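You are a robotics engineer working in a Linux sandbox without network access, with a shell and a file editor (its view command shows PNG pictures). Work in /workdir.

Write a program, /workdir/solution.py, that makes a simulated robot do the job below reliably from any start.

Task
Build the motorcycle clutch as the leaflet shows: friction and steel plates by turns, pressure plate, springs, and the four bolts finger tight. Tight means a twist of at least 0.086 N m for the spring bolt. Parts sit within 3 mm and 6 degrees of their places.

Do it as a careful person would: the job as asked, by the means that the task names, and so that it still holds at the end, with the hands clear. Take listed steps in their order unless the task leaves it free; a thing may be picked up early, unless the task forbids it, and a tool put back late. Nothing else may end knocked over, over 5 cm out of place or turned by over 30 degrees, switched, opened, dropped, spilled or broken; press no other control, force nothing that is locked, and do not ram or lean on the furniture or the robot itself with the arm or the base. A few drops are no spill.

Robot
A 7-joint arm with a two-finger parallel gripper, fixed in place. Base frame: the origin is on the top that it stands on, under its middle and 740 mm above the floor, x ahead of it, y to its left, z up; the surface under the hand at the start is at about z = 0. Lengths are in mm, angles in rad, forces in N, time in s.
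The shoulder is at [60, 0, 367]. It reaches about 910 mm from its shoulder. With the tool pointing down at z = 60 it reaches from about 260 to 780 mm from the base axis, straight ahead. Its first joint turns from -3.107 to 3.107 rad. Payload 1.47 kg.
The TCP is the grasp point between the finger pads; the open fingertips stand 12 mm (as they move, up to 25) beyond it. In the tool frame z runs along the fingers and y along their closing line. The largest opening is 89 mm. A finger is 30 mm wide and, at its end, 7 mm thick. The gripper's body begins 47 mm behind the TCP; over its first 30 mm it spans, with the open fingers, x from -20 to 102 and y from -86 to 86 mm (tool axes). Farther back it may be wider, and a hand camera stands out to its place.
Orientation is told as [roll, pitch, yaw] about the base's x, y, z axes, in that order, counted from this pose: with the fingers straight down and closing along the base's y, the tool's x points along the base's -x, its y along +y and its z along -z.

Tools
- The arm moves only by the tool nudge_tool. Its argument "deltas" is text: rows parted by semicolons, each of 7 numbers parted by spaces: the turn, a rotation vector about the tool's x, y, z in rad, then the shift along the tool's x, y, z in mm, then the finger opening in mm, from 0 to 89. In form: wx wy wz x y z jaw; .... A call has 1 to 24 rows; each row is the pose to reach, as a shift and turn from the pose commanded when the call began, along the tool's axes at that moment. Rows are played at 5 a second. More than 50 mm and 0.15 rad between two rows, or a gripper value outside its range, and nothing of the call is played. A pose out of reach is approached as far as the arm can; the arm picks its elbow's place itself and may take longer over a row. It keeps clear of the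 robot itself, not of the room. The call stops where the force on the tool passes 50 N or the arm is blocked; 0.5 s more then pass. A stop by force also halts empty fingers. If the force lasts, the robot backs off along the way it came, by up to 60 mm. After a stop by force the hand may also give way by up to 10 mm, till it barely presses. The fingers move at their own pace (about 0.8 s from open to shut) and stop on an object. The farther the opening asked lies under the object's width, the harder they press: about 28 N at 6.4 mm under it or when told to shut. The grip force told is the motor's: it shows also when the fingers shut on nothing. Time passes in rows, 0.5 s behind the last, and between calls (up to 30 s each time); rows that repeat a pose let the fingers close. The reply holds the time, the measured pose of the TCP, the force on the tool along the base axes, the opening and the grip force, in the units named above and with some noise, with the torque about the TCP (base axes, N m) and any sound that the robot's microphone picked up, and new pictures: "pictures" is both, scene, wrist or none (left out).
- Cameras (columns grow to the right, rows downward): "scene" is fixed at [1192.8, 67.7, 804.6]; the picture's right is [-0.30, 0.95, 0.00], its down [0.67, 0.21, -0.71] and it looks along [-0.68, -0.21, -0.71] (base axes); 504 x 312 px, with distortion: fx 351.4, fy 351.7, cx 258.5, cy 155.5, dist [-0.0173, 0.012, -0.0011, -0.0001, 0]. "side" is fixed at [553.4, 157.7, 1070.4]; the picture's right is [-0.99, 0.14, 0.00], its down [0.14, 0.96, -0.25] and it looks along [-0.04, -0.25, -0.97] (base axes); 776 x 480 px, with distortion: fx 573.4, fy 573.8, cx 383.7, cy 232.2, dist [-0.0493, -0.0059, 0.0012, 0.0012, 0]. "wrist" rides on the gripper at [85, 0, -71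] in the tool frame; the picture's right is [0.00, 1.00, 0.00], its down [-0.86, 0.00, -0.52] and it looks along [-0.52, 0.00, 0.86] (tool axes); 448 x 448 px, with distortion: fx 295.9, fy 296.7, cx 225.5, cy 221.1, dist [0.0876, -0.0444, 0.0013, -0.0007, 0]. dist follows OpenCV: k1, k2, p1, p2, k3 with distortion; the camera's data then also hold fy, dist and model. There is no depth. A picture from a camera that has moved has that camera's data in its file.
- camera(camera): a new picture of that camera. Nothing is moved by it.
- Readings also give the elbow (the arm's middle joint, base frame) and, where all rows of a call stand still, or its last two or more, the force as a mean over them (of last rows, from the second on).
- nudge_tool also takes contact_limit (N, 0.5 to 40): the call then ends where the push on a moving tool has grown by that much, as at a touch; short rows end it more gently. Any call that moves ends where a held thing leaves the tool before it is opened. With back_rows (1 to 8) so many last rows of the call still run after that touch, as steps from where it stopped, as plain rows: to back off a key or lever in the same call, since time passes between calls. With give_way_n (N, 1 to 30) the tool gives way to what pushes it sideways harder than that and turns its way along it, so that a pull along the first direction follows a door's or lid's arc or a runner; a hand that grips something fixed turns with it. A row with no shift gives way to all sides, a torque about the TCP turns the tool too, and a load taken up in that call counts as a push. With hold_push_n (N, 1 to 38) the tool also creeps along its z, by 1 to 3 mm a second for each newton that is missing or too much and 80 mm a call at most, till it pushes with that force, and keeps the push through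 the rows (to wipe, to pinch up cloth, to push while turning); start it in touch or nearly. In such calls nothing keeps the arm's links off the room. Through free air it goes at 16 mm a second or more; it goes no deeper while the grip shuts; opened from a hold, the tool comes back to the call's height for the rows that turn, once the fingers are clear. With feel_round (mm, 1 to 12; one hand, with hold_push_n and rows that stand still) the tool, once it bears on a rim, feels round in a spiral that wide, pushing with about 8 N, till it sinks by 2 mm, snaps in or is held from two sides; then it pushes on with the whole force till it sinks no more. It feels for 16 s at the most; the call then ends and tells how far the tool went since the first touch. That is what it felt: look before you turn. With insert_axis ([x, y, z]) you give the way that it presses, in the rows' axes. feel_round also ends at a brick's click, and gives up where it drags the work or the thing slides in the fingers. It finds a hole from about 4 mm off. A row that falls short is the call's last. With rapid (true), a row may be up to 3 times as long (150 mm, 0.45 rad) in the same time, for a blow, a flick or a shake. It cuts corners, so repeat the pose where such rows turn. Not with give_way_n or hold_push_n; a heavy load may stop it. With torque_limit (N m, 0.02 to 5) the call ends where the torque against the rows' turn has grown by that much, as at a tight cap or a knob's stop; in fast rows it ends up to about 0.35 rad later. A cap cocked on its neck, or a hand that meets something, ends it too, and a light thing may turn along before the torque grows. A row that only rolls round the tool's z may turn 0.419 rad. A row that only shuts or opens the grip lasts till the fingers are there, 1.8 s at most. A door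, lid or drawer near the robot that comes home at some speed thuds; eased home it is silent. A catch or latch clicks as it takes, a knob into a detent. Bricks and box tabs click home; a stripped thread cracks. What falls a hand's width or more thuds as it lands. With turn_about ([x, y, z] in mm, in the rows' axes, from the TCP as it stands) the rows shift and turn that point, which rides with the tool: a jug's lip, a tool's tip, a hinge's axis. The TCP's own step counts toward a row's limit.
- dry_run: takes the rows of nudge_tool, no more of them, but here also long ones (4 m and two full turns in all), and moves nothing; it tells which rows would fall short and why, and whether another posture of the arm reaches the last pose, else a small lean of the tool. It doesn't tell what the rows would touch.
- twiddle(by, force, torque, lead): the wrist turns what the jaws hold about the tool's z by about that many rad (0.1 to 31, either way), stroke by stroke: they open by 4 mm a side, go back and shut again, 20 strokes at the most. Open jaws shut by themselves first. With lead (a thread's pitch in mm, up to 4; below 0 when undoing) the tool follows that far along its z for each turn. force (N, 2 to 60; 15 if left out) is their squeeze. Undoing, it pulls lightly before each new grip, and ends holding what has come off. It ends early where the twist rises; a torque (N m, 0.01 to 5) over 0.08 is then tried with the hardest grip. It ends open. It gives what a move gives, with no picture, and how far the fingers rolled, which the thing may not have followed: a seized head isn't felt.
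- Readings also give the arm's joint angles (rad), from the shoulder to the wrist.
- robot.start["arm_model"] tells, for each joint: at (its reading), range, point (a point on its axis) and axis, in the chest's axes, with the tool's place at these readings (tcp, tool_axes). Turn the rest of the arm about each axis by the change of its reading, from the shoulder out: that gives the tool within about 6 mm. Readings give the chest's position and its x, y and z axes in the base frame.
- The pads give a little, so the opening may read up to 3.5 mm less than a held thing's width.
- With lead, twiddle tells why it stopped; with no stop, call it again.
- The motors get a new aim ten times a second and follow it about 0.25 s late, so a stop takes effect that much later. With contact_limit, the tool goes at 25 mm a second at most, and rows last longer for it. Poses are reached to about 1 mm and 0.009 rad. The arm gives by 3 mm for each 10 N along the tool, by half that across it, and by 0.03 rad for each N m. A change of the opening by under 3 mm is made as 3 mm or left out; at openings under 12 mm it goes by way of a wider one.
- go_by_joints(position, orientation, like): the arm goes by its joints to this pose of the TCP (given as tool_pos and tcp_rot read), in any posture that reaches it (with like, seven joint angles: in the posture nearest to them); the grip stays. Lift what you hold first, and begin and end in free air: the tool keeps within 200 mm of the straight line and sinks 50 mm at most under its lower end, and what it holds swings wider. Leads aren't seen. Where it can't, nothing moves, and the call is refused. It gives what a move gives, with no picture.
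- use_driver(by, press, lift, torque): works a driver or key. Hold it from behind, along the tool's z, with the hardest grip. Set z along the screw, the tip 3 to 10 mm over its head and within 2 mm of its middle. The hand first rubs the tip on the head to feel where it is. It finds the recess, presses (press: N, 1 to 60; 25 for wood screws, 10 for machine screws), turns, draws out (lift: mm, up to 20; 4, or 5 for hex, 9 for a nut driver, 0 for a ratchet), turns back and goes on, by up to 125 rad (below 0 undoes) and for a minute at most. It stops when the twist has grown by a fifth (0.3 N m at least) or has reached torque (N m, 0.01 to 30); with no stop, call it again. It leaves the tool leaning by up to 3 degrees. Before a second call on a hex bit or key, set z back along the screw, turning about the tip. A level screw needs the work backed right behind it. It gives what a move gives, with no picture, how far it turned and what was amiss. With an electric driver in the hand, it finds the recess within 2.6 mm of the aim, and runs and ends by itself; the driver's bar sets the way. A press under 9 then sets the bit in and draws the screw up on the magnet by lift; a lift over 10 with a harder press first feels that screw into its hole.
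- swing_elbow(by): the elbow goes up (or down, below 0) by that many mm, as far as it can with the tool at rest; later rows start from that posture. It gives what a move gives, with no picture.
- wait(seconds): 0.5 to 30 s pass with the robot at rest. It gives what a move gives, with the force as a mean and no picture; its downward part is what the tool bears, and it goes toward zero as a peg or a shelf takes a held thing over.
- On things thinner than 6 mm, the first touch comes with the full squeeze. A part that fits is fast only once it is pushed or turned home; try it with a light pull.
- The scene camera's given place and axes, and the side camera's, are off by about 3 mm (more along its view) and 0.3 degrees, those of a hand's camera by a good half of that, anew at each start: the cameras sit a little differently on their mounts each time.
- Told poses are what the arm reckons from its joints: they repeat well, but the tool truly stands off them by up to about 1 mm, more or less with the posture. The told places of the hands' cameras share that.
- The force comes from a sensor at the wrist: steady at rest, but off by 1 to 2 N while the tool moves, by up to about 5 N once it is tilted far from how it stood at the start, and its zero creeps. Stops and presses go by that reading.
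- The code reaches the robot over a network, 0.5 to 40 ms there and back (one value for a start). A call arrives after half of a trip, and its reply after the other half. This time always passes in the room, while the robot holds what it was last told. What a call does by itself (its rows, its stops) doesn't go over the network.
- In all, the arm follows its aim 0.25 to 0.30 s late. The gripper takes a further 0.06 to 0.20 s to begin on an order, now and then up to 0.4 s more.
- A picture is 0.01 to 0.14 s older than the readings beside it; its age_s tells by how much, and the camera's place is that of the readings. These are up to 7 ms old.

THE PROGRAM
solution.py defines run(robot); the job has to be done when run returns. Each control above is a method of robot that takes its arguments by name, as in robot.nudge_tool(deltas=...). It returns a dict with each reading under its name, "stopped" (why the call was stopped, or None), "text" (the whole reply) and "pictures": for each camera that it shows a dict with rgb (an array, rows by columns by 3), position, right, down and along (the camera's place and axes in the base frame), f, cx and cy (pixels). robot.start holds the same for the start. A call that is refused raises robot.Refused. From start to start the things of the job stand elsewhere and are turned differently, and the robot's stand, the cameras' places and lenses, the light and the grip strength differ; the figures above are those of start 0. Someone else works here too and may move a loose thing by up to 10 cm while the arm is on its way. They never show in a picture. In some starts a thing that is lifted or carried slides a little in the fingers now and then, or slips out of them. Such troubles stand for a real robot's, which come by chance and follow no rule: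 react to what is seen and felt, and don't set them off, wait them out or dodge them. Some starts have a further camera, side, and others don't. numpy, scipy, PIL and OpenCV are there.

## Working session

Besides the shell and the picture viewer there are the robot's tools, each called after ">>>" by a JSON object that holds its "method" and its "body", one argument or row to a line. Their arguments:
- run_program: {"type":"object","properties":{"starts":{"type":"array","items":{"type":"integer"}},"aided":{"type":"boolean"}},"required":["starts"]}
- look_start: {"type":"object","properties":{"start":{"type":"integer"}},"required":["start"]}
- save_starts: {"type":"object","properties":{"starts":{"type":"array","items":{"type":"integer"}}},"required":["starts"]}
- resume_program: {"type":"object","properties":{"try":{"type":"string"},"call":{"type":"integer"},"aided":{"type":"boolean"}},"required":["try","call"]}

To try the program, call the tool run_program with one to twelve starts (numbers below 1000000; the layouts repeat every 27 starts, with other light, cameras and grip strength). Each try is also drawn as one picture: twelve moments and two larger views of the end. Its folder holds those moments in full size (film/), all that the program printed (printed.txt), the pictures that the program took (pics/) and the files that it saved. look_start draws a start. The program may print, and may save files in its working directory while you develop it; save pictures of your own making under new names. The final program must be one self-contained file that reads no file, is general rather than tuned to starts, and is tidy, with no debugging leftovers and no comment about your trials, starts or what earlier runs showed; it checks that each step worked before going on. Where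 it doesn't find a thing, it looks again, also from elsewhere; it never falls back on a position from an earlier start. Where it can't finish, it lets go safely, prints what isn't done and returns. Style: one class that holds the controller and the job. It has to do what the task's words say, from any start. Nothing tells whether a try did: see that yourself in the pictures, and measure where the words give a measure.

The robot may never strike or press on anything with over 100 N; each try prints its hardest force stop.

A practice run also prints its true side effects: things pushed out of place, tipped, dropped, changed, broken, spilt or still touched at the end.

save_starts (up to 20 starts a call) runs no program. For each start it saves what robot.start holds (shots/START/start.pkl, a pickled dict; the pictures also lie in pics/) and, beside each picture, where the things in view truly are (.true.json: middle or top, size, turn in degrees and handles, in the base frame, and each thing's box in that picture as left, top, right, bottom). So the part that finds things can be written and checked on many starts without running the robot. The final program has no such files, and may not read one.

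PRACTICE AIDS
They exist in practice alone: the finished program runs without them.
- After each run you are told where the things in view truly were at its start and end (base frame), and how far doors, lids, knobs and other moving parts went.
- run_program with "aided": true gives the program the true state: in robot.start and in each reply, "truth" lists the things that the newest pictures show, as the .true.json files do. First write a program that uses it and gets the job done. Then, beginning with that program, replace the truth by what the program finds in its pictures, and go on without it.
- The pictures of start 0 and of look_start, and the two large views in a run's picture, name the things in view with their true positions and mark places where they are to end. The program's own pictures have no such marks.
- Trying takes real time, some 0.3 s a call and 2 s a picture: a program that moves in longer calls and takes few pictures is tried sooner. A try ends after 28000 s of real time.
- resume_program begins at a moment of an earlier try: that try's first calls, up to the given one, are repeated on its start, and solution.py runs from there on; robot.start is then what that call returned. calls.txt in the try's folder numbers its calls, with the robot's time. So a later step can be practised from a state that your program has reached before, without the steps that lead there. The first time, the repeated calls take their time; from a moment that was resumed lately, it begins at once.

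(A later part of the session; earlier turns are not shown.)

```bash
cd /workdir; cat src/e_job.py
```

```text
# ---------------------------------------------------------------- the robot and its job

CRUISE = 135
STEPS = ([(RINGS[k % 2], frame(Z * (51 + 2.3 * k))) for k in range(7)] + [(PRESSURE, frame(Z * 75.5))]
         + [(SPRING, frame(POSTS[k] + 87 * Z)) for k in (0, 2, 1, 3)]
         + [(BOLT, frame(POSTS[k] + POST_TOP * Z)) for k in (0, 2, 1, 3)])
# A part's height over the posts where it would meet them, and the heights at which it may be let go.
HEIGHTS = {'friction plate': Record(entry=1.5, release=(74, 92)), 'steel plate': Record(entry=1, release=(74, 92)),
           'pressure plate': Record(entry=4, release=(88, 98.6)), 'spring': Record(entry=10.5, release=(89, 103)),
           'bolt': Record(entry=10.6, release=(103.5, 104))}
HOPS = [0 * Z] + [carry(spin(Z * k * 2.4), X) * 0.62 * np.sqrt(k + 1) for k in range(1, 15)]


class Setback(Exception):
    """A step did not work out."""


def without(things, *left_out):
    return [one for one in things if not any(one is other for other in left_out)]


def place_of(part):
    return part.pose[:3, 3]


class ClutchBuilder:
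    def __init__(self, robot):
        self.robot, self.arm = robot, make_arm(robot.start)
        self.mount, self.white = np.zeros(6), np.ones(3)
        self.stand = thing(STAND, frame())
        self.fixed, self.loose, self.fitted = [self.stand], [], []
        self.basket = self.bench = self.held = self.grip = None
        self.opening, self.failed = 89, []
        self.note(robot.start)

    # ------------------------------------------------------------ moving

    def note(self, reply):
        self.hand = frame(reply['tool_pos'])
        self.hand[:3, :3] = Rotation.from_euler('xyz', reply['tcp_rot']).as_matrix() * [-1, 1, -1]
        self.angles, self.width = np.array(reply['joint angles']), reply['gripper_width']

    def call(self, control, **arguments):
        try:
            reply = getattr(self.robot, control)(**arguments)
        except self.robot.Refused as refusal:
            raise Setback(f'{control} was refused: {refusal}') from None
        self.note(reply)
        if self.held and self.width < 5:
            name, self.held = self.held.kind.name, None
            raise Setback(f'the {name} slipped out of the fingers')
        return reply

    def nudge(self, steps, **options):
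        rows = ('%.4f %.4f %.4f %.3f %.3f %.3f %.1f' % (*step[3:], *step[:3], self.opening) for step in steps)
        return self.call('nudge_tool', deltas='; '.join(rows), **options)

    def glide(self, goal, pace=30, **options):
        """Goes straight to a pose at so many mm a row; tells why it stopped short, if it did."""
        step = offset(self.hand, goal)
        rows = min(24, int(max(norm(step[:3]) / pace, norm(step[3:]) / 0.12)) + 1)
        return self.nudge([step * (k + 1) / rows for k in range(rows)], **options)['stopped']

    def move(self, goal, pace=30, **options):
        stopped = self.glide(goal, pace, **options)
        if stopped or norm(offset(self.hand, goal)[:3]) > 5:
            raise Setback(f'a move fell short: {stopped}')

    def settle(self, goal, within=0.3):
        """Takes up the joints' play till the fingertips are right at a pose."""
        for _ in range(6):
            error = offset(self.hand @ frame(25 * Z), goal @ frame(25 * Z))
            if norm(error[:2]) < within and abs(error[2]) < 0.7 and norm(error[3:]) < 0.015:
                return
            self.move(goal)

    def set_opening(self, opening):
        if opening != self.opening:
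            self.opening = opening
            self.nudge([np.zeros(6)] * 4)

    def things(self):
        return self.fixed + self.fitted + self.loose

    def screens(self):
        """What may hide a loose part."""
        return [self.stand, self.basket] + self.fitted if self.basket else []

    def clearance(self, pose, opening, things, held=None):
        """The hand's least distance from things and the bench, with more asked of its upper parts."""
        points = outline(opening, held)
        margins, points = np.clip(-points[:, 2] / 12, 0, 15), carry(pose, points)
        bench = np.where(margins > 0, points[:, 2] - BOARD, 30)
        return (np.minimum(gaps(points, things), bench) - margins).min()

    def arm_is_clear(self, angles):
        joints = arm_pose(self.arm, angles)[1]
        points = np.vstack([np.linspace(joints[2], joints[4], 7), joints[6]])
        grown = points[:, None] + 60 * np.vstack([np.eye(3), -np.eye(3)])
        return gaps(grown, self.fixed).min() > 0 and grown[..., 2].min() > 30

    def posture(self, pose):
        angles = arm_angles(self.arm, pose)
        return angles if angles is not None and self.arm_is_clear(angles) else None

    def way_up(self, pose, opening, things, held=None):
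        """A pose above everything on the bench with a free straight way from this one, or None."""
        rise = CRUISE - carry(pose, outline(opening, held))[:, 2].min()
        if rise <= 0:
            return pose
        outward = (pose[:3, 3] - self.arm.points[0]) * [1, 1, 0]
        outward /= norm(outward)
        back = -pose[:3, 2] / max(-pose[2, 2], 0.6)
        for way in (Z, back * [1, 1, 0] + Z, Z + 0.8 * outward, Z - 0.6 * outward):
            steps = [frame(way * rise * share) @ pose for share in (0.1, 0.25, 0.45, 0.7, 1)]
            if (all(self.clearance(step, opening, things, held) > 0.5 for step in steps)
                    and self.posture(steps[-1]) is not None):
                return steps[-1]
        return None

    def swing(self, goal):
        """Goes by the joints between two poses in free air, over a higher one if need be."""
        end = self.posture(goal)
        if end is None:
            raise Setback('a pose is out of reach')
        middles = [(self.angles + end) / 2 - [0, lift, 0, 0, 0, 0, 0] for lift in (0.15, 0.3, 0.5)]
        for stops in [[end]] + [[middle, end] for middle in middles]:
            way = np.vstack([np.linspace(a, b, 14)[1:-1] for a, b in zip([self.angles] + stops, stops)])
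            if all(self.clearance(arm_pose(self.arm, step)[0], self.width, self.fixed, self.held) > 3
                   and self.arm_is_clear(step) for step in way):
                break
        for angles in stops:
            pose = goal if angles is end else arm_pose(self.arm, angles)[0]
            turn = Rotation.from_matrix(pose[:3, :3] * [-1, 1, -1]).as_euler('xyz')
            stopped = self.call('go_by_joints', position=pose[:3, 3].tolist(), orientation=turn.tolist(),
                                like=angles.tolist())['stopped']
            if stopped:
                raise Setback(f'a move fell short: {stopped}')

    def rise(self):
        """Takes the hand up into free air."""
        pose = self.way_up(self.hand, self.width, self.things(), self.held)
        if pose is not self.hand:
            self.move(frame(Z * 100) @ self.hand if pose is None else pose)

    def travel(self, goal):
        """Goes up, over and down to a pose."""
        above = self.way_up(goal, self.width, self.things(), self.held)
        if above is None:
            raise Setback('there is no free way')
        self.rise()
        self.swing(above)
        if above is not goal:
            self.move(goal)

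    def awkwardness(self, pose):
        """How far the hand is turned from its easiest way, with its camera on the far side."""
        azimuth = heading(pose[:3, 3] - self.arm.points[0])
        return abs((heading(pose[:3, 1]) - azimuth + 3 * pi / 2) % (2 * pi) - pi)

    # ------------------------------------------------------------ looking

    def look(self):
        reply = self.nudge([np.zeros(6)], pictures='wrist')
        return make_view(reply['pictures']['wrist'], self.hand, self.width, self.mount, self.white)

    def look_at(self, target, range_, slant, unlike=(), yaws=np.arange(12) * pi / 6):
        """Takes a picture of a spot, slanted by about that much and from a side unlike earlier views."""
        things, options = self.things(), []
        for yaw, lean in product(yaws, (-0.15, 0.1, 0.3, 0.55, 0.7, 0.85, 1.0)):
            pose = view_pose(target, range_, yaw, lean)
            gaze = pose[:3, :3] @ GAZE
            cost = 10 * abs(abs(lean - 0.55) - slant) + norm(offset(self.hand, pose)[3:]) + 2 * abs(lean)
            cost += sum(30 * max(0, 0.75 - norm(gaze + towards(view, target))) for view in unlike)
            options.append(Record(pose=pose, cost=cost))

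        def surcharge(option, _):
            eye = Record(pose=option.pose @ frame(CAMERA))
            blind = hidden(eye, target + 14 * np.array([X, -X, Y, -Y]), self.screens()).mean()
            angles = self.posture(option.pose) if self.clearance(option.pose, 89, things) > 4 else None
            if angles is None or self.way_up(option.pose, 89, things) is None:
                return np.inf
            return 25 * blind + arm_strain(angles)

        option = cheapest(options, surcharge)
        if option is None:
            raise Setback('there is no place to look from')
        self.rise()
        self.set_opening(89)
        self.travel(option.pose)
        return self.look()

    def locate_basket(self):
        """Finds the basket from high above, and with it the boards and racks that surround it."""
        self.move(frame(Z * max(0, 400 - self.hand[2, 3])) @ self.hand)
        for reach, azimuth in product((520, 700), (0, -0.5, 0.5)):
            basket = find_basket(self.look_at(carry(spin(Z * azimuth), X * reach), 560, 0, yaws=[azimuth + pi]))
            if basket and basket.quality > 0.3:
                view = self.look_at(place_of(basket), 520, 0)
                basket = find_basket(view)
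                if basket and basket.quality > 0.35:
                    break
        else:
            raise Setback('the basket is not to be seen')
        hub = np.median(sample(view.rgb, project(view, carry(basket.pose, arc(16, 70, 24)[:, :3]))), 0)
        self.white = self.white * hub / hub[1]
        view = self.look()
        self.basket, self.bench = basket, thing(GROUND, find_front(view, basket))
        self.fixed += [basket, thing(LEAFLET, self.bench.pose)]
        return view

    def feel_height(self, azimuth):
        """Touches a post with the shut fingers, which ties what is seen to the fingertips."""
        self.set_opening(0)
        top = carry(self.basket.pose, POSTS[0] + POST_TOP * Z)
        pose = grasp_pose(top, carry(spin(Z * azimuth), -Y), Z, 0 * Z, 0, -8, 0)
        self.travel(pose)
        if not self.glide(frame(-14 * Z) @ pose, 1, contact_limit=1.5):
            raise Setback('the basket is not to be felt')
        self.basket.pose[2, 3] = self.hand[2, 3] - fingertip(0) - POST_TOP
        self.move(frame(35 * Z) @ pose)
        self.set_opening(89)

    def calibrate_camera(self, first):
        views, spot = [first], place_of(self.basket) + 60 * Z
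        azimuth = heading(spot - self.arm.points[0])
        self.feel_height(azimuth)
        for turn, lean, range_ in ((0, 0.5, 260), (0, 0.05, 180), (1.4, 0.1, 195), (2.6, 0, 210),
                                   (-1.4, 0.1, 195), (-2.6, 0, 210)):
            pose = view_pose(spot, range_, azimuth + pi + turn, lean)
            if self.posture(pose) is not None and self.clearance(pose, 89, self.fixed) > 4:
                self.travel(pose)
                views.append(self.look())
        basket, self.mount = calibrate(self.basket, views)
        if basket.quality < 0.45:
            raise Setback('the views of the basket do not agree')
        self.bench.pose = basket.pose @ spin(Z * offset(self.basket.pose, self.bench.pose)[5])
        self.basket.pose = basket.pose
        self.fixed.append(thing(RACKS, self.bench.pose))

    def survey(self, kinds, wide=False):
        """Looks over the bench and notes the loose parts of these kinds."""
        if kinds is PLATES:
            spots, range_ = [(-260, 60), (260, 60)], 400
        else:
            spots, range_ = [(-110, 180), (110, 180)], 300
        if wide:
            spots = list(product((-330, -110, 110, 330), (-40, 180)))
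        self.loose = [part for part in self.loose if part.kind not in kinds]
        for spot in spots:
            self.take_stock([self.look_at(carry(self.bench.pose, [*spot, 10]), range_, 0.3 * wide)], kinds)

    def take_stock(self, views, kinds):
        """Adds the loose parts in some views to those that are known."""
        others = self.screens()
        if kinds is PLATES:
            found = [part for part in find_plates(views, PLATES, 18, others) if part.quality > 0.27]
        else:
            found = [fit_small(of_kind, spot, views, others)
                     for of_kind in kinds for spot in tinted_spots(views[0], of_kind, 14, others)
                     if self.on_bench(spot)]
            found = [part for part in found if part.quality > 0.17]
        for part in found:
            same = [known for known in self.loose if norm((known.pose - part.pose)[:2, 3]) < 14]
            if all(part.quality > known.quality for known in same):
                self.loose = without(self.loose, *same) + [part]

    def on_bench(self, spot):
        along, out, _ = carry(inv(self.bench.pose), spot)
        plates = [part.pose[:2, 3] for part in self.loose if part.kind in PLATES]
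        return abs(along) < 480 and -130 < out < 270 and all(norm(spot[:2] - middle) > 66 for middle in plates)

    def inspect(self, part):
        """Looks closely at a known part and at what is around it; None if it is not there."""
        spot, small, others = place_of(part), part.kind in SMALL, self.screens()
        views = [self.look_at(spot, 190 if small else 260, 0.45 if small else 0.2)]
        self.loose = without(self.loose, part)
        if small:
            views.append(self.look_at(spot, 190, 0.45, views))
            self.loose = [other for other in self.loose if other.kind in PLATES or norm(place_of(other) - spot) > 55]
            for of_kind in SMALL:
                for blot in (blot for view in views for blot in tinted_spots(view, of_kind, spot[2], others)):
                    if norm(blot - spot) < 60 and gaps(blot[None], self.loose)[0] > 3:
                        found = fit_small(of_kind, blot, views, others)
                        if found.quality > 0.22 and gaps(found.pose[None, :3, 3], self.loose)[0] > 0:
                            self.loose.append(found)
        else:
            found = refine(search(part, views, [8, 8, 6, 0.1, 0.1, 0.15], others), views, LYING, others)
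            if found.quality > 0.3:
                self.loose.append(found)
        found = [other for other in self.loose if other.kind is part.kind and norm(place_of(other) - spot) < 25]
        return min(found, key=lambda other: norm(place_of(other) - spot), default=None)

    def find(self, of_kind):
        """The next loose part of a kind, freshly seen."""
        kinds = SMALL if of_kind in SMALL else PLATES
        for wide in (None, False, True):
            if wide is not None:
                self.survey(kinds, wide)
            known = [part for part in self.loose if part.kind is of_kind]
            for part in sorted(known, key=lambda part: -part.quality):
                part = self.inspect(part)
                if part:
                    return part
        raise Setback(f'no {of_kind.name} is to be seen')

    # ------------------------------------------------------------ planning

    def plan_release(self, held, width, seat, budget=np.inf):
        """Where the hand lets a part go into its seat, as low as the fingers have room."""
        of_kind, things = held.kind, self.fixed + self.fitted
        turns = of_kind.order if of_kind in PLATES else 24
        rises = np.arange(*HEIGHTS[of_kind.name].release, 1.5) - seat[2, 3]
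        flips = (0, pi) if of_kind is SPRING else (pi * (of_kind in RINGS and held.pose[2, 2] > 0),)
        options = []
        for k, flip in product(range(turns), flips):
            turned = seat @ spin(Z * 2 * pi * k / turns) @ spin(X * flip)
            pose = self.basket.pose @ turned @ inv(held.pose)
            if pose[2, 2] < -0.25:
                options.append(Record(cost=1.5 * self.awkwardness(pose), seat=turned, pose=pose))

        def surcharge(option, _):
            if option.cost > budget:
                return np.inf
            for rise in rises:
                pose = frame(Z * rise) @ option.pose
                room = min(self.clearance(pose, opening, things) for opening in (width, width + 7))
                if room > 0.8:
                    break
            else:
                return np.inf
            angles, option.rise = self.posture(pose), rise
            if angles is None or self.way_up(frame(Z * (125 - seat[2, 3])) @ option.pose, width, things) is None:
                return np.inf
            return arm_strain(angles) + (rise - rises[0]) / 3 + max(0, 2.5 - room)

        return cheapest(options, surcharge)

    def plan_grasp(self, part, seat=None):
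        """The best way to take a part; given a seat, one that also lets it be set there."""
        things, options = without(self.things(), part), grasps(part)
        for option in options:
            option.cost += self.awkwardness(option.pose)
            option.cost += sum(8 for pose in self.failed if norm(offset(pose, option.pose) / [30, 30, 30, .5, .5, .5]) < 1)

        def surcharge(option, budget):
            if self.posture(option.pose) is None:
                return np.inf
            backs = np.arange(0, option.depth - option.least + 0.1, 0.5)
            tips = np.vstack([outline(opening) for opening in (option.opening, option.width)])
            tips = tips[tips[:, 2] > 12] - backs[:, None, None] * Z
            free = gaps(carry(option.pose, tips), [self.bench]).min(1)
            if free[-1] < 0:
                return np.inf
            back = backs[np.argmax(free >= 0)]
            pose = option.pose = option.pose @ frame(-Z * back)
            option.touch, option.depth = free[0] < 1, option.depth - back
            room = min(self.clearance(pose @ frame(-Z * out), option.opening, things) for out in (0, 12, 30, 60))
            cost = back + 1.5 * max(0, 4 - room)
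            if room < 0.5 or cost > budget:
                return np.inf
            held, angles = thing(part.kind, inv(pose) @ part.pose), self.posture(pose)
            if (angles is None or self.way_up(pose @ frame(-Z * 60), option.opening, things) is None
                    or self.way_up(frame(Z * 16) @ pose, option.width, things, held) is None):
                return np.inf
            cost += arm_strain(angles)
            if seat is None:
                return cost
            release = self.plan_release(held, option.width, seat, 2 * (budget - cost))
            return cost + release.total / 2 if release else np.inf

        return cheapest(options, surcharge)

    # ------------------------------------------------------------ handling

    def pick(self, part, plan):
        """Closes in on a part by sight, grips it and lifts it."""
        self.failed.append(plan.pose)
        hold, others = inv(plan.pose) @ part.pose, self.screens()
        self.rise()
        self.set_opening(plan.opening)
        self.travel(plan.pose @ frame(-Z * 60))
        for back in (25, 8):
            view = self.look()
            seen = track(part, [view], [3, 3, 3, 0, 0, 0], others)
            if seen.quality < 0.15:
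                raise Setback(f'the {part.kind.name} has moved')
            part.pose = seen.pose
            goal = frame((part.pose - plan.pose @ hold)[:3, 3]) @ plan.pose
            self.move(goal @ frame(-Z * back), 15, contact_limit=6)
        self.settle(goal @ frame(-Z * 8), 0.5)
        self.glide(goal @ frame(Z * 2 * plan.touch), 1.5, contact_limit=2)
        held, self.grip = thing(part.kind, inv(self.hand) @ part.pose), self.hand
        held.pose[1, 3] = hold[1, 3]
        self.set_opening(0)
        if abs(self.width - plan.width) > 3:
            raise Setback(f'the fingers missed the {part.kind.name}')
        self.held, self.loose = held, without(self.loose, part)
        self.move(frame(Z * 16) @ self.hand, 8)

    def measure_held(self, view):
        """Finds the part in the fingers, where it may have slid."""
        part = thing(self.held.kind, view.hand @ self.held.pose)
        seen = track(part, [view], [4, 4, 4, 0.1, 0.1, 0.1])
        self.held = thing(seen.kind, inv(view.hand) @ seen.pose)
        self.held.quality = seen.quality
        return seen

    def sight_basket(self, view, *others):
        """The basket's pose as it seems from the arm's present posture."""
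        return refine(self.basket, [view], [1.5, 1.5, 1, 0.001, 0.001, 0.005], self.fitted + list(others)).pose

    def aim(self, seat):
        """Sights the held part and the basket in one picture; gives the hand's pose with the part seated."""
        view = self.look()
        part = self.measure_held(view)
        return self.sight_basket(view, part) @ seat @ inv(self.held.pose)

    def release(self):
        self.held = None
        self.set_opening(self.width + 7)
        self.move(self.hand @ frame(-Z * 12), 6)
        self.move(frame(Z * 20) @ self.hand, 10)

    def place(self, seat):
        """Brings the held part over its seat, lowers it as far as the fingers can go and lets it go."""
        of_kind = self.held.kind
        self.measure_held(self.look())
        plan = self.plan_release(self.held, self.width, seat)
        if plan is None:
            raise Setback(f'the {of_kind.name} cannot be set in as it is held')
        above = POST_TOP + HEIGHTS[of_kind.name].entry - seat[2, 3]
        self.travel(frame(Z * (above + 22)) @ plan.pose)
        self.move(frame(Z * (above + 5)) @ self.aim(plan.seat), 10, contact_limit=5)
        goal = self.aim(plan.seat)
        if of_kind in RINGS:
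            self.move(frame(Z * (plan.rise + 6)) @ goal, 5, contact_limit=4)
            self.settle(frame(Z * (plan.rise + 5)) @ goal)
            self.glide(frame(Z * plan.rise) @ goal, 2, contact_limit=3)
        else:
            self.feel_in(goal, above, plan.rise - 2 * (of_kind is BOLT))
        self.release()

    def feel_in(self, goal, above, rise):
        """Lowers the held part onto the posts; where it meets a rim, tries again a little to the side."""
        for hop in HOPS:
            pose = frame(hop) @ goal
            self.settle(frame(Z * (above + 2)) @ pose)
            self.glide(frame(Z * rise) @ pose, 1.5, contact_limit=2.5)
            if (self.hand - goal)[2, 3] < above - 2:
                return
            self.move(frame(Z * 3) @ self.hand)
        raise Setback(f'the {self.held.kind.name} does not go in')

    def set_down(self):
        """Lays the held part on a free place of the boards, the way it was taken up."""
        of_kind, things = self.held.kind, self.things()
        rows, level = ((140, -20), 16) if of_kind in RINGS else ((60,), BOARD)
        options = []
        for along, out, k in product((-340, -260, -185, 185, 260, 340), rows, range(12)):
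            pose = spin(Z * k * pi / 6) @ self.grip
            part = pose @ self.held.pose
            lowest = carry(pose, outline(self.width, self.held))[:, 2].min()
            pose = frame([*(carry(self.bench.pose, [along, out, 0]) - part[:3, 3])[:2], level + 5 - lowest]) @ pose
            options.append(Record(pose=pose, cost=self.awkwardness(pose) + abs(norm(pose[:2, 3]) - 500) / 40))

        def surcharge(option, _):
            angles = self.posture(option.pose)
            crowd = [norm(place_of(part) - (option.pose @ self.held.pose)[:3, 3]) for part in self.loose]
            if angles is None or self.way_up(option.pose, self.width, things, self.held) is None:
                return np.inf
            return arm_strain(angles) + sum(max(0, 130 - span) for span in crowd)

        self.travel(cheapest(options, surcharge).pose)
        self.glide(frame(-Z * 16) @ self.hand, 1.5, contact_limit=2)
        self.loose.append(thing(of_kind, self.hand @ self.held.pose))
        self.release()

    def tighten(self, seat):
        """Takes the bolt that stands in a post by its head and turns it down finger tight."""
        bolt = thing(BOLT, self.basket.pose @ seat @ frame(6.5 * Z))
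        way = carry(spin(Z * heading(place_of(bolt) - self.arm.points[0])), -Y)
        pose = grasp_pose(place_of(bolt) + 11 * Z, way, Z, 0 * Z, 0, 6, 14)
        self.rise()
        self.set_opening(24)
        self.travel(frame(Z * 25) @ pose)
        view = self.look()
        pose = self.sight_basket(view, bolt) @ inv(self.basket.pose) @ pose
        self.settle(frame(Z * 12) @ pose)
        self.move(pose, 3, contact_limit=3)
        for _ in range(5):
            if self.call('twiddle', by=31, force=15, torque=0.12, lead=1.0)['stopped']:
                break
        self.opening = self.width
        self.move(frame(Z * 30) @ self.hand, 10)

    def fit(self, of_kind, seat):
        self.failed = []
        while True:
            part = self.find(of_kind)
            plan = self.plan_grasp(part, seat)
            if plan:
                break
            self.pick(part, self.plan_grasp(part))
            self.set_down()
        self.pick(part, plan)
        self.place(seat)
        if of_kind is BOLT:
            self.tighten(seat)
        self.fitted.append(thing(of_kind, self.basket.pose @ seat))
        self.check(of_kind, seat)

    def check(self, of_kind, seat):
        view = self.look_at(place_of(self.basket) + 70 * Z, 220, 0.3)

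    def build(self):
        self.calibrate_camera(self.locate_basket())
        self.survey(PLATES)
        self.survey(SMALL)
        for of_kind, seat in STEPS:
            self.fit(of_kind, seat)


def run(robot):
    ClutchBuilder(robot).build()
```

```bash
cd /workdir; cat src/b_vision.py src/c_detect.py src/d_plan.py
```

```text
# ---------------------------------------------------------------- pictures

FAINT = 4.0
MOUNT_SLACK = np.array([1.1, 1.1, 2, 0.0018, 0.0018, 0.0018])


def project(view, points):
    local = (np.asarray(points, float) - view.pose[:3, 3]) @ view.pose[:3, :3]
    depth = np.maximum(local[..., 2], 1)
    x, y = np.clip(local[..., 0] / depth, -1.2, 1.2), np.clip(local[..., 1] / depth, -1.2, 1.2)
    k1, k2, p1, p2, k3 = view.lens
    r2 = x * x + y * y
    gain = 1 + r2 * (k1 + r2 * (k2 + r2 * k3))
    return np.stack([x * gain + 2 * p1 * x * y + p2 * (r2 + 2 * x * x),
                     y * gain + 2 * p2 * x * y + p1 * (r2 + 2 * y * y)], -1) * view.focal + view.centre


def sample(image, pixels):
    flat = np.float32(pixels).reshape(-1, pixels.shape[-2], 2)
    values = cv2.remap(image, flat, None, cv2.INTER_LINEAR)
    return values.reshape(pixels.shape[:-1] + image.shape[2:])


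def blur(image, width):
    return cv2.GaussianBlur(image, (0, 0), width)


def disc(radius):
    return cv2.getStructuringElement(cv2.MORPH_ELLIPSE, (2 * radius + 1,) * 2)


def unit_slopes(image):
    """Each channel's slopes, scaled so that together they are near 1 on any clear edge."""
    slopes = np.array([cv2.Sobel(image, -1, *order, scale=1 / 8).reshape(*image.shape[:2], -1)
                       for order in ((1, 0), (0, 1))])
    return slopes / np.sqrt((slopes ** 2).sum((0, 3), keepdims=True) + FAINT ** 2)


def edge_field(image):
    """Each pixel's edge direction as a doubled angle."""
    dx, dy = unit_slopes(image)
    return blur(np.dstack([(dx * dx - dy * dy).sum(2), 2 * (dx * dy).sum(2)]), 1.0)


def make_view(picture, hand, opening, mount, white):
    """A picture with its camera, and with a mask of what the fingers leave in sight."""
    left, _, right = np.linalg.svd(np.c_[picture['right'], picture['down'], picture['along']])
    told = frame(picture['position'])
    told[:3, :3] = left @ right
    rgb = blur(np.float32(picture['rgb'] / white), 0.7)
    blueness = np.sqrt(rgb[..., 2]) - np.sqrt(rgb[..., 1])
    blueness = blur(cv2.morphologyEx(np.clip(blueness, -0.7, 2.6), cv2.MORPH_CLOSE, disc(4)), 0.7)
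    blue = np.clip((rgb[..., 2] / (rgb[..., 1] + 5) - 1.35) * 4, 0, 1)
    dark = np.clip((130 - rgb.mean(2)) / 50, 0, 1) * np.exp(-np.log(rgb + 8).var(2) / 0.004)
    wood = (rgb[..., 0] > rgb[..., 1]) & (rgb[..., 1] > 1.28 * rgb[..., 2])
    view = Record(told=told, pose=moved(told, mount), hand=hand, rgb=rgb,
                  focal=np.array([picture['f'], picture.get('fy', picture['f'])]),
                  centre=np.array([picture['cx'], picture['cy']]),
                  lens=picture.get('dist', np.zeros(5)), tints={'spring': blue, 'bolt': dark, 'wood': np.float32(wood)},
                  layers={'colour': np.sqrt(rgb) @ np.float32([[8, 36, 0], [8, -36, 16], [8, 0, -16]]),
                          'blue': 25 * blueness})
    view.fields = {name: edge_field(image) for name, image in view.layers.items()}
    free = np.ones(rgb.shape[:2], np.uint8)
    for limits in finger_boxes(opening):
        corners = project(view, carry(hand, list(product(*np.reshape(limits, (3, 2))))))
        cv2.fillConvexPoly(free, cv2.convexHull(np.int32(corners.round())), 0)
    view.free = np.float32(cv2.erode(free, disc(3), borderValue=0))
    return view


def hidden(view, points, others):
    """Which points lie behind other things."""
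    rays = points[:, None] + towards(view, points)[:, None] * np.arange(3, 140, 3.0)[:, None]
    return gaps(rays, others).min(1) < 0


def in_sight(view, points, others=()):
    return (sample(view.free, project(view, points)) > 0.99) & ~hidden(view, points, others)


def towards(view, points):
    way = view.pose[:3, 3] - points
    return way / norm(way, axis=-1, keepdims=True)


def visible_edges(part, view, others):
    edges = part.kind.edges
    points = carry(part.pose, edges[:, :3])
    steps = np.array([-9, -6, -4, -2.5, -1.2, 1.2, 2.5, 4, 6, 9, 12, 16])
    inside = distance(points[:, None] + towards(view, points)[:, None] * steps[:, None], part) < -0.12
    covered = (inside & ((steps > 0) | (edges[:, 6:] > 0))).any(1)
    return edges[~covered & in_sight(view, points, others)]


def edge_pixels(view, pose, edges):
    """Where edge points fall in a picture, and the normals there, for one pose or a stack."""
    turn, shift = np.swapaxes(pose[..., :3, :3], -1, -2), pose[..., None, :3, 3]
    pixels = project(view, edges[:, :3] @ turn + shift)
    along = project(view, (edges[:, :3] + 0.2 * edges[:, 3:6]) @ turn + shift) - pixels
    return pixels, along[..., ::-1] * [1, -1] / (norm(along, axis=-1, keepdims=True) + 1e-9)


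def agreement(field, pixels, normals):
    x, y = normals[..., 0], normals[..., 1]
    values = sample(field, pixels)
    return values[..., 0] * (x * x - y * y) + values[..., 1] * 2 * x * y


def nearest_edges(image, pixels, normals, reach):
    """Looks along each normal for an edge; gives its place and a weight."""
    steps = np.arange(-reach - 1, reach + 1.01, 0.5)
    across = pixels[:, None] + normals[:, None] * steps[:, None]
    along = (normals[:, ::-1] * [1, -1])[:, None]
    profile = sum(sample(image, across + k * along) for k in (-1, 0, 1)) / 3
    profile = profile.reshape(len(pixels), len(steps), -1)
    slope, steps = norm(profile[:, 2:] - profile[:, :-2], axis=2), steps[2:-2]
    before, at, after = slope[:, :-2], slope[:, 1:-1], slope[:, 2:]
    peaks = (at >= before) * (at > after) * at
    best = np.arange(len(pixels)), np.argmax(peaks * np.exp(-(steps / reach) ** 2), axis=1)
    between = 0.25 * (before - after)[best] / np.minimum((before - 2 * at + after)[best], -1e-6)
    shift = steps[best[1]] + np.clip(between, -0.5, 0.5)
    return pixels + normals * shift[:, None], np.clip((peaks[best] - 2) / 8, 0, 1)


def sightings(part, views, others):
    found = [(view, visible_edges(part, view, others)) for view in views]
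    return [(view, edges) for view, edges in found if len(edges) >= 10]


def quality(part, seen, poses):
    """How well the pictures bear out each pose: 0 for clutter, near 1 for a clear match."""
    total = sum(agreement(view.fields[part.kind.layer], *edge_pixels(view, poses, edges)).sum(-1)
                for view, edges in seen)
    return total / (sum(len(edges) for _, edges in seen) + 30)


def solve(misfit, values, scale, rounds):
    """Robust least squares, with a unit spring that draws each value to zero."""
    unit = np.eye(len(values))
    for _ in range(rounds):
        errors = misfit(values)
        slopes = np.array([misfit(values + 1e-3 * axis) - errors for axis in unit]) * 1e3
        weighted = slopes / (1 + (errors / scale) ** 2)
        values = values - np.linalg.solve(weighted @ slopes.T + unit, weighted @ errors + values)
    return values


def match_edges(part, seen, reach):
    matches = []
    for view, edges in seen:
        pixels, normals = edge_pixels(view, part.pose, edges)
        targets, weights = nearest_edges(view.layers[part.kind.layer], pixels, normals, reach)
        matches.append((view, edges[:, :3], targets, normals * weights[:, None]))
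    return matches


def edge_errors(pose, matches):
    return np.concatenate([((project(view, carry(pose, points)) - targets) * normals).sum(1)
                           for view, points, targets, normals in matches])


def refine(part, views, slack, others=()):
    """Fits a pose to the edges near it; slack is the doubt in each of its shifts and turns."""
    start, step = part.pose, np.zeros(6)
    seen = sightings(part, views, others)
    part = thing(part.kind, start)
    for reach in (3, 2, 1.5, 1.5) if seen else ():
        matches = match_edges(part, seen, reach)
        step = solve(lambda v: edge_errors(moved(start, v * slack), matches), step, 0.6, 3)
        part.pose = moved(start, step * slack)
    part.quality = quality(part, seen, part.pose)
    return part


def search(part, views, slack, others=(), count=400):
    """The pose within about slack of the given one that the pictures bear out best."""
    seen, chance = sightings(part, views, others), np.random.default_rng(0)
    if not seen:
        return thing(part.kind, part.pose)
    steps = np.zeros((1, 6))
    for spread in (1, 0.4, 0.2, 0.1):
        noise = chance.uniform(-spread, spread, (count, 6)) * slack
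        steps = np.vstack([steps, steps[np.arange(count) % len(steps)] + noise])
        poses = np.tile(np.eye(4), (len(steps), 1, 1))
        poses[:, :3, :3], poses[:, :3, 3] = Rotation.from_rotvec(steps[:, 3:]).as_matrix(), steps[:, :3]
        scores = quality(part, seen, part.pose @ poses)
        best = np.argsort(-scores)[:12]
        steps = steps[best]
    found = thing(part.kind, moved(part.pose, steps[0]))
    found.quality = scores[best[0]]
    return found


def track(part, views, slack, others=()):
    """Follows a part that is most likely where it was, but may have moved by up to slack."""
    close = np.array([0.7, 0.7, 0.7, 0.012, 0.012, 0.02])
    still, shifted = (refine(guess, views, close, others) for guess in (part, search(part, views, slack, others)))
    return shifted if shifted.quality > still.quality + 0.06 else still


# ---------------------------------------------------------------- finding things

def from_above(view, z, pitch):
    """A grid of points on the plane at height z, and the pixel that shows each."""
    eye, gaze = view.pose[:3, 3], view.pose[:3, 2]
    depth = min((z - eye[2]) / min(gaze[2], -0.3), 700)
    steps = np.arange(-depth, depth, pitch)
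    x, y = np.meshgrid(*((eye + gaze * depth)[:2, None] + steps))
    grid = np.dstack([x, y, 0 * x + z])
    return grid, project(view, grid)


def peaks(view, score, grid, least, radius, others):
    """The best few tops of a score that no other thing hides."""
    tops = (score > least) & (score >= cv2.dilate(score, np.ones((2 * radius + 1,) * 2)))
    spots = grid[tops][np.argsort(-score[tops])]
    return spots[~hidden(view, spots, others)][:8]


def round_spots(view, z, radii, others=(), pitch=1.5):
    """Middles of what looks like circles with these radii."""
    grid, pixels = from_above(view, z, pitch)
    dx, dy = unit_slopes(blur(sample(view.layers['colour'], pixels), 1)) * sample(view.free, pixels)[..., None]
    x, y = np.meshgrid(*[np.arange(-50, 51) * pitch] * 2)
    score, angle = 0, np.arctan2(y, x)
    for radius in radii:
        weight = np.exp(-((np.hypot(x, y) - radius) / 2) ** 2)
        outward = cv2.filter2D(dx, -1, weight * np.cos(angle)) + cv2.filter2D(dy, -1, weight * np.sin(angle))
        score += norm(outward, axis=2) / weight.sum()
    return peaks(view, score, grid, 0.45, 14, others)


def best_of(parts):
    return max(parts, key=lambda part: part.quality, default=None)


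def find_basket(view):
    """The likeliest basket in a picture, taken to stand on the bench."""
    found = []
    for spot in round_spots(view, 72, (10, 64)):
        start = thing(BASKET, frame(spot * [1, 1, 0]))
        start = search(start, [view], [3, 3, 0, 0, 0, pi / 8])
        found += [refine(thing(BASKET, start.pose @ spin(Z * k * pi / 4)), [view], [2, 2, 0, 0, 0, 0.05])
                  for k in range(4)]
    return best_of(found)


def find_front(view, basket):
    """The basket's pose, turned so that y points to the bench's front: the boards lie that way."""
    grid = np.array(list(product(range(-400, 401, 10), range(-200, 201, 10), [BOARD])), float)
    expected = (abs(grid[:, 0]) > 115) * (grid[:, 1] > -90) - 2.0 * (grid[:, 1] < -120)
    wood = (view.tints['wood'] - 0.3) * view.free
    return max((basket.pose @ spin(Z * k * pi / 2) for k in range(4)),
               key=lambda pose: sample(wood, project(view, carry(pose, grid))) @ expected)


def calibrate(basket, views):
    """Fits the basket and the wrist camera's true mount to views from all round."""
    slack = np.array([6, 6, 0.1, 0, 0, 0.02])
    fits = [refine(search(basket, [view], slack), [view], slack) for view in views]

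    def adopt(values):
        for view in views:
            view.pose = moved(view.told, values[6:] * MOUNT_SLACK)
        return moved(basket.pose, values[:6] * slack)

    values = np.zeros(12)
    for reach in (2, 2, 2, 1.5, 1.5):
        matches = [match for fit, view in zip(fits, views)
                   for match in match_edges(fit, sightings(fit, [view], ()), reach)]
        values = solve(lambda v: edge_errors(adopt(v), matches), values, reach / 3, 5)
        fits = [thing(BASKET, adopt(values))] * len(views)
    return refine(fits[0], views, slack), values[6:] * MOUNT_SLACK


LYING = np.array([2, 2, 2, 0.03, 0.03, 0.03])
LOOSE = np.array([4, 4, 4, 0.1, 0.1, 0.1])


def find_plates(views, kinds, z=18, others=()):
    """Plates of these kinds at about that height, each as the kind that fits it best."""
    found = []
    for spot in (spot for view in views for spot in round_spots(view, z, (44, 56), others)):
        if all(norm(spot - part.pose[:3, 3]) > 25 for part in found):
            guesses = [search(thing(of_kind, frame(spot)), views, [3, 3, 3, 0.04, 0.04, pi / of_kind.order],
                              others) for of_kind in kinds]
            found.append(best_of(refine(guess, views, LYING, others) for guess in guesses))
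    return found


def tinted_spots(view, of_kind, z, others):
    """Middles of small blots in a spring's or a bolt's colour."""
    grid, pixels = from_above(view, z, 1.0)
    tint = sample(view.tints[of_kind.name] * view.free, pixels)
    return peaks(view, blur(tint, 5) - blur(tint, 12), grid, 0.17, 8, others)


def fit_small(of_kind, spot, views, others):
    """The spring or bolt near a spot: standing, leaning or lying."""
    if of_kind is SPRING:
        attitudes = [(0, 0), *product([0.6], np.arange(4) / 2), *product([pi / 2], np.arange(6) / 6)]
    else:
        attitudes = [(0, 0), (pi, 0), *product([0.5], np.arange(6) / 3), *product([1.94], np.arange(12) / 6)]
    slack = np.array([6, 6, 6, 0.3, 0.3, pi / 6 * (of_kind is BOLT)])
    guesses = [search(thing(of_kind, frame(spot - 2 * Z, Z * pi * way) @ spin(Y * lean)), views, slack, others, 250)
               for lean, way in attitudes]
    guesses.sort(key=lambda guess: -guess.quality)
    return best_of(refine(search(guess, views, slack / 2, others), views, slack / 2, others)
                   for guess in guesses[:4])


# ---------------------------------------------------------------- ways to hold a part

def both_ways(*values):
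    return [0, *values, *np.negative(values)]


def grasp(part, cost, point, closing, up, lean, shift, depths, width):
    """One way to take a part; depths are the least and the best depth of the point in the pads."""
    return Record(cost=cost, least=depths[0], depth=depths[1], width=width, opening=width + 6,
                  pose=grasp_pose(carry(part.pose, point), closing, up, lean, shift, depths[1], width))


def ring_grasps(ring):
    """Pinches of the rim, across a tab or a tooth."""
    radius, width = (52.2, 21) if ring.kind is FRICTION else (47.7, 17)
    up = ring.pose[:3, 2] * np.sign(ring.pose[2, 2])
    for k, side, roll, pitch in product(range(8), (1, -1), np.arange(-7, 8) / 20, both_ways(0.06, 0.12)):
        way = carry(spin(Z * k * pi / 4), X)
        rise = width / 2 * abs(roll) + 10 * abs(pitch)
        yield grasp(ring, 30 * abs(roll) + 40 * abs(pitch), radius * way, side * ring.pose[:3, :3] @ way, up,
                    [roll, pitch, 0], 0, (rise + 0.5, rise + 4), width)


def boss_grasps(plate):
    """Grips of the pressure plate's boss."""
    for k, pitch in product(range(16), both_ways(0.15, 0.3, 0.45, 0.6, 0.7)):
        shift = -12 * pitch
        height = 1.5 + (15 - abs(shift)) * np.sin(abs(pitch))
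        yield grasp(plate, 10 * abs(pitch), height * Z, plate.pose[:3, :3] @ carry(spin(Z * k * pi / 8), Y),
                    plate.pose[:3, 2], Y * pitch, shift, (-1, 0), 22)


def standing_grasps(part):
    """Grips of a spring's upper coils or a bolt's head."""
    axis = part.pose[:3, 2] * np.sign(part.pose[2, 2])
    top = 11 * Z * np.sign(part.pose[2, 2])
    pitches = both_ways(0.15, 0.3, 0.45) if part.kind is SPRING else both_ways(0.2)
    for k, pitch, shift in product(range(24), pitches, both_ways(6, 11)):
        closing = part.pose[:3, :3] @ carry(spin(Z * k * pi / 12), X)
        cost = 15 * abs(pitch) + abs(shift) / 2
        if part.kind is SPRING:
            yield grasp(part, cost, top, closing, axis, Y * pitch, shift, (5, 10), 17)
        elif k % 2 == 0:
            yield grasp(part, cost + k % 4, top, closing, axis, Y * pitch, shift, (4, 7 - 6 * abs(pitch)), 14)


def lying_grasps(part):
    """Grips across a lying spring's coils or a lying bolt's flange."""
    closing = np.cross(part.pose[:3, 2], Z)
    point, width = (0 * Z, 17) if part.kind is SPRING else (Z, 19)
    for side, roll, pitch, shift in product((1, -1), both_ways(0.2), np.arange(-8, 9) * 0.15, both_ways(5, 10)):
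        yield grasp(part, 6 * abs(abs(pitch) - 0.75) + abs(shift) / 9 + 30 * abs(roll), point,
                    side * closing / norm(closing), Z, [roll, pitch, 0], shift, (1.5, 6), width)


def end_grasps(spring):
    """Grips of a lying spring by its ends, good only for moving it."""
    for side, pitch, shift in product((1, -1), both_ways(0.2, 0.4), both_ways(4, 8)):
        yield grasp(spring, 8 + 10 * abs(pitch) + abs(shift) / 4, 0 * Z, side * spring.pose[:3, 2], Z,
                    Y * pitch, shift, (1.5, 6), 22)


def grasps(part):
    if part.kind in PLATES:
        return list(ring_grasps(part) if part.kind in RINGS else boss_grasps(part))
    if (abs(part.pose[2, 2]) if part.kind is SPRING else part.pose[2, 2]) > 0.75:
        return list(standing_grasps(part))
    return [*lying_grasps(part), *(end_grasps(part) if part.kind is SPRING else ())]


def cheapest(options, surcharge):
    """The option with the least cost and surcharge; dear ones are not even looked at."""
    best, least = None, np.inf
    for option in sorted(options, key=lambda option: option.cost):
        if option.cost + 1 > least:
            break
        total = option.cost + surcharge(option, least - option.cost)
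        if total < least:
            best, least, option.total = option, total, total
    return best
```

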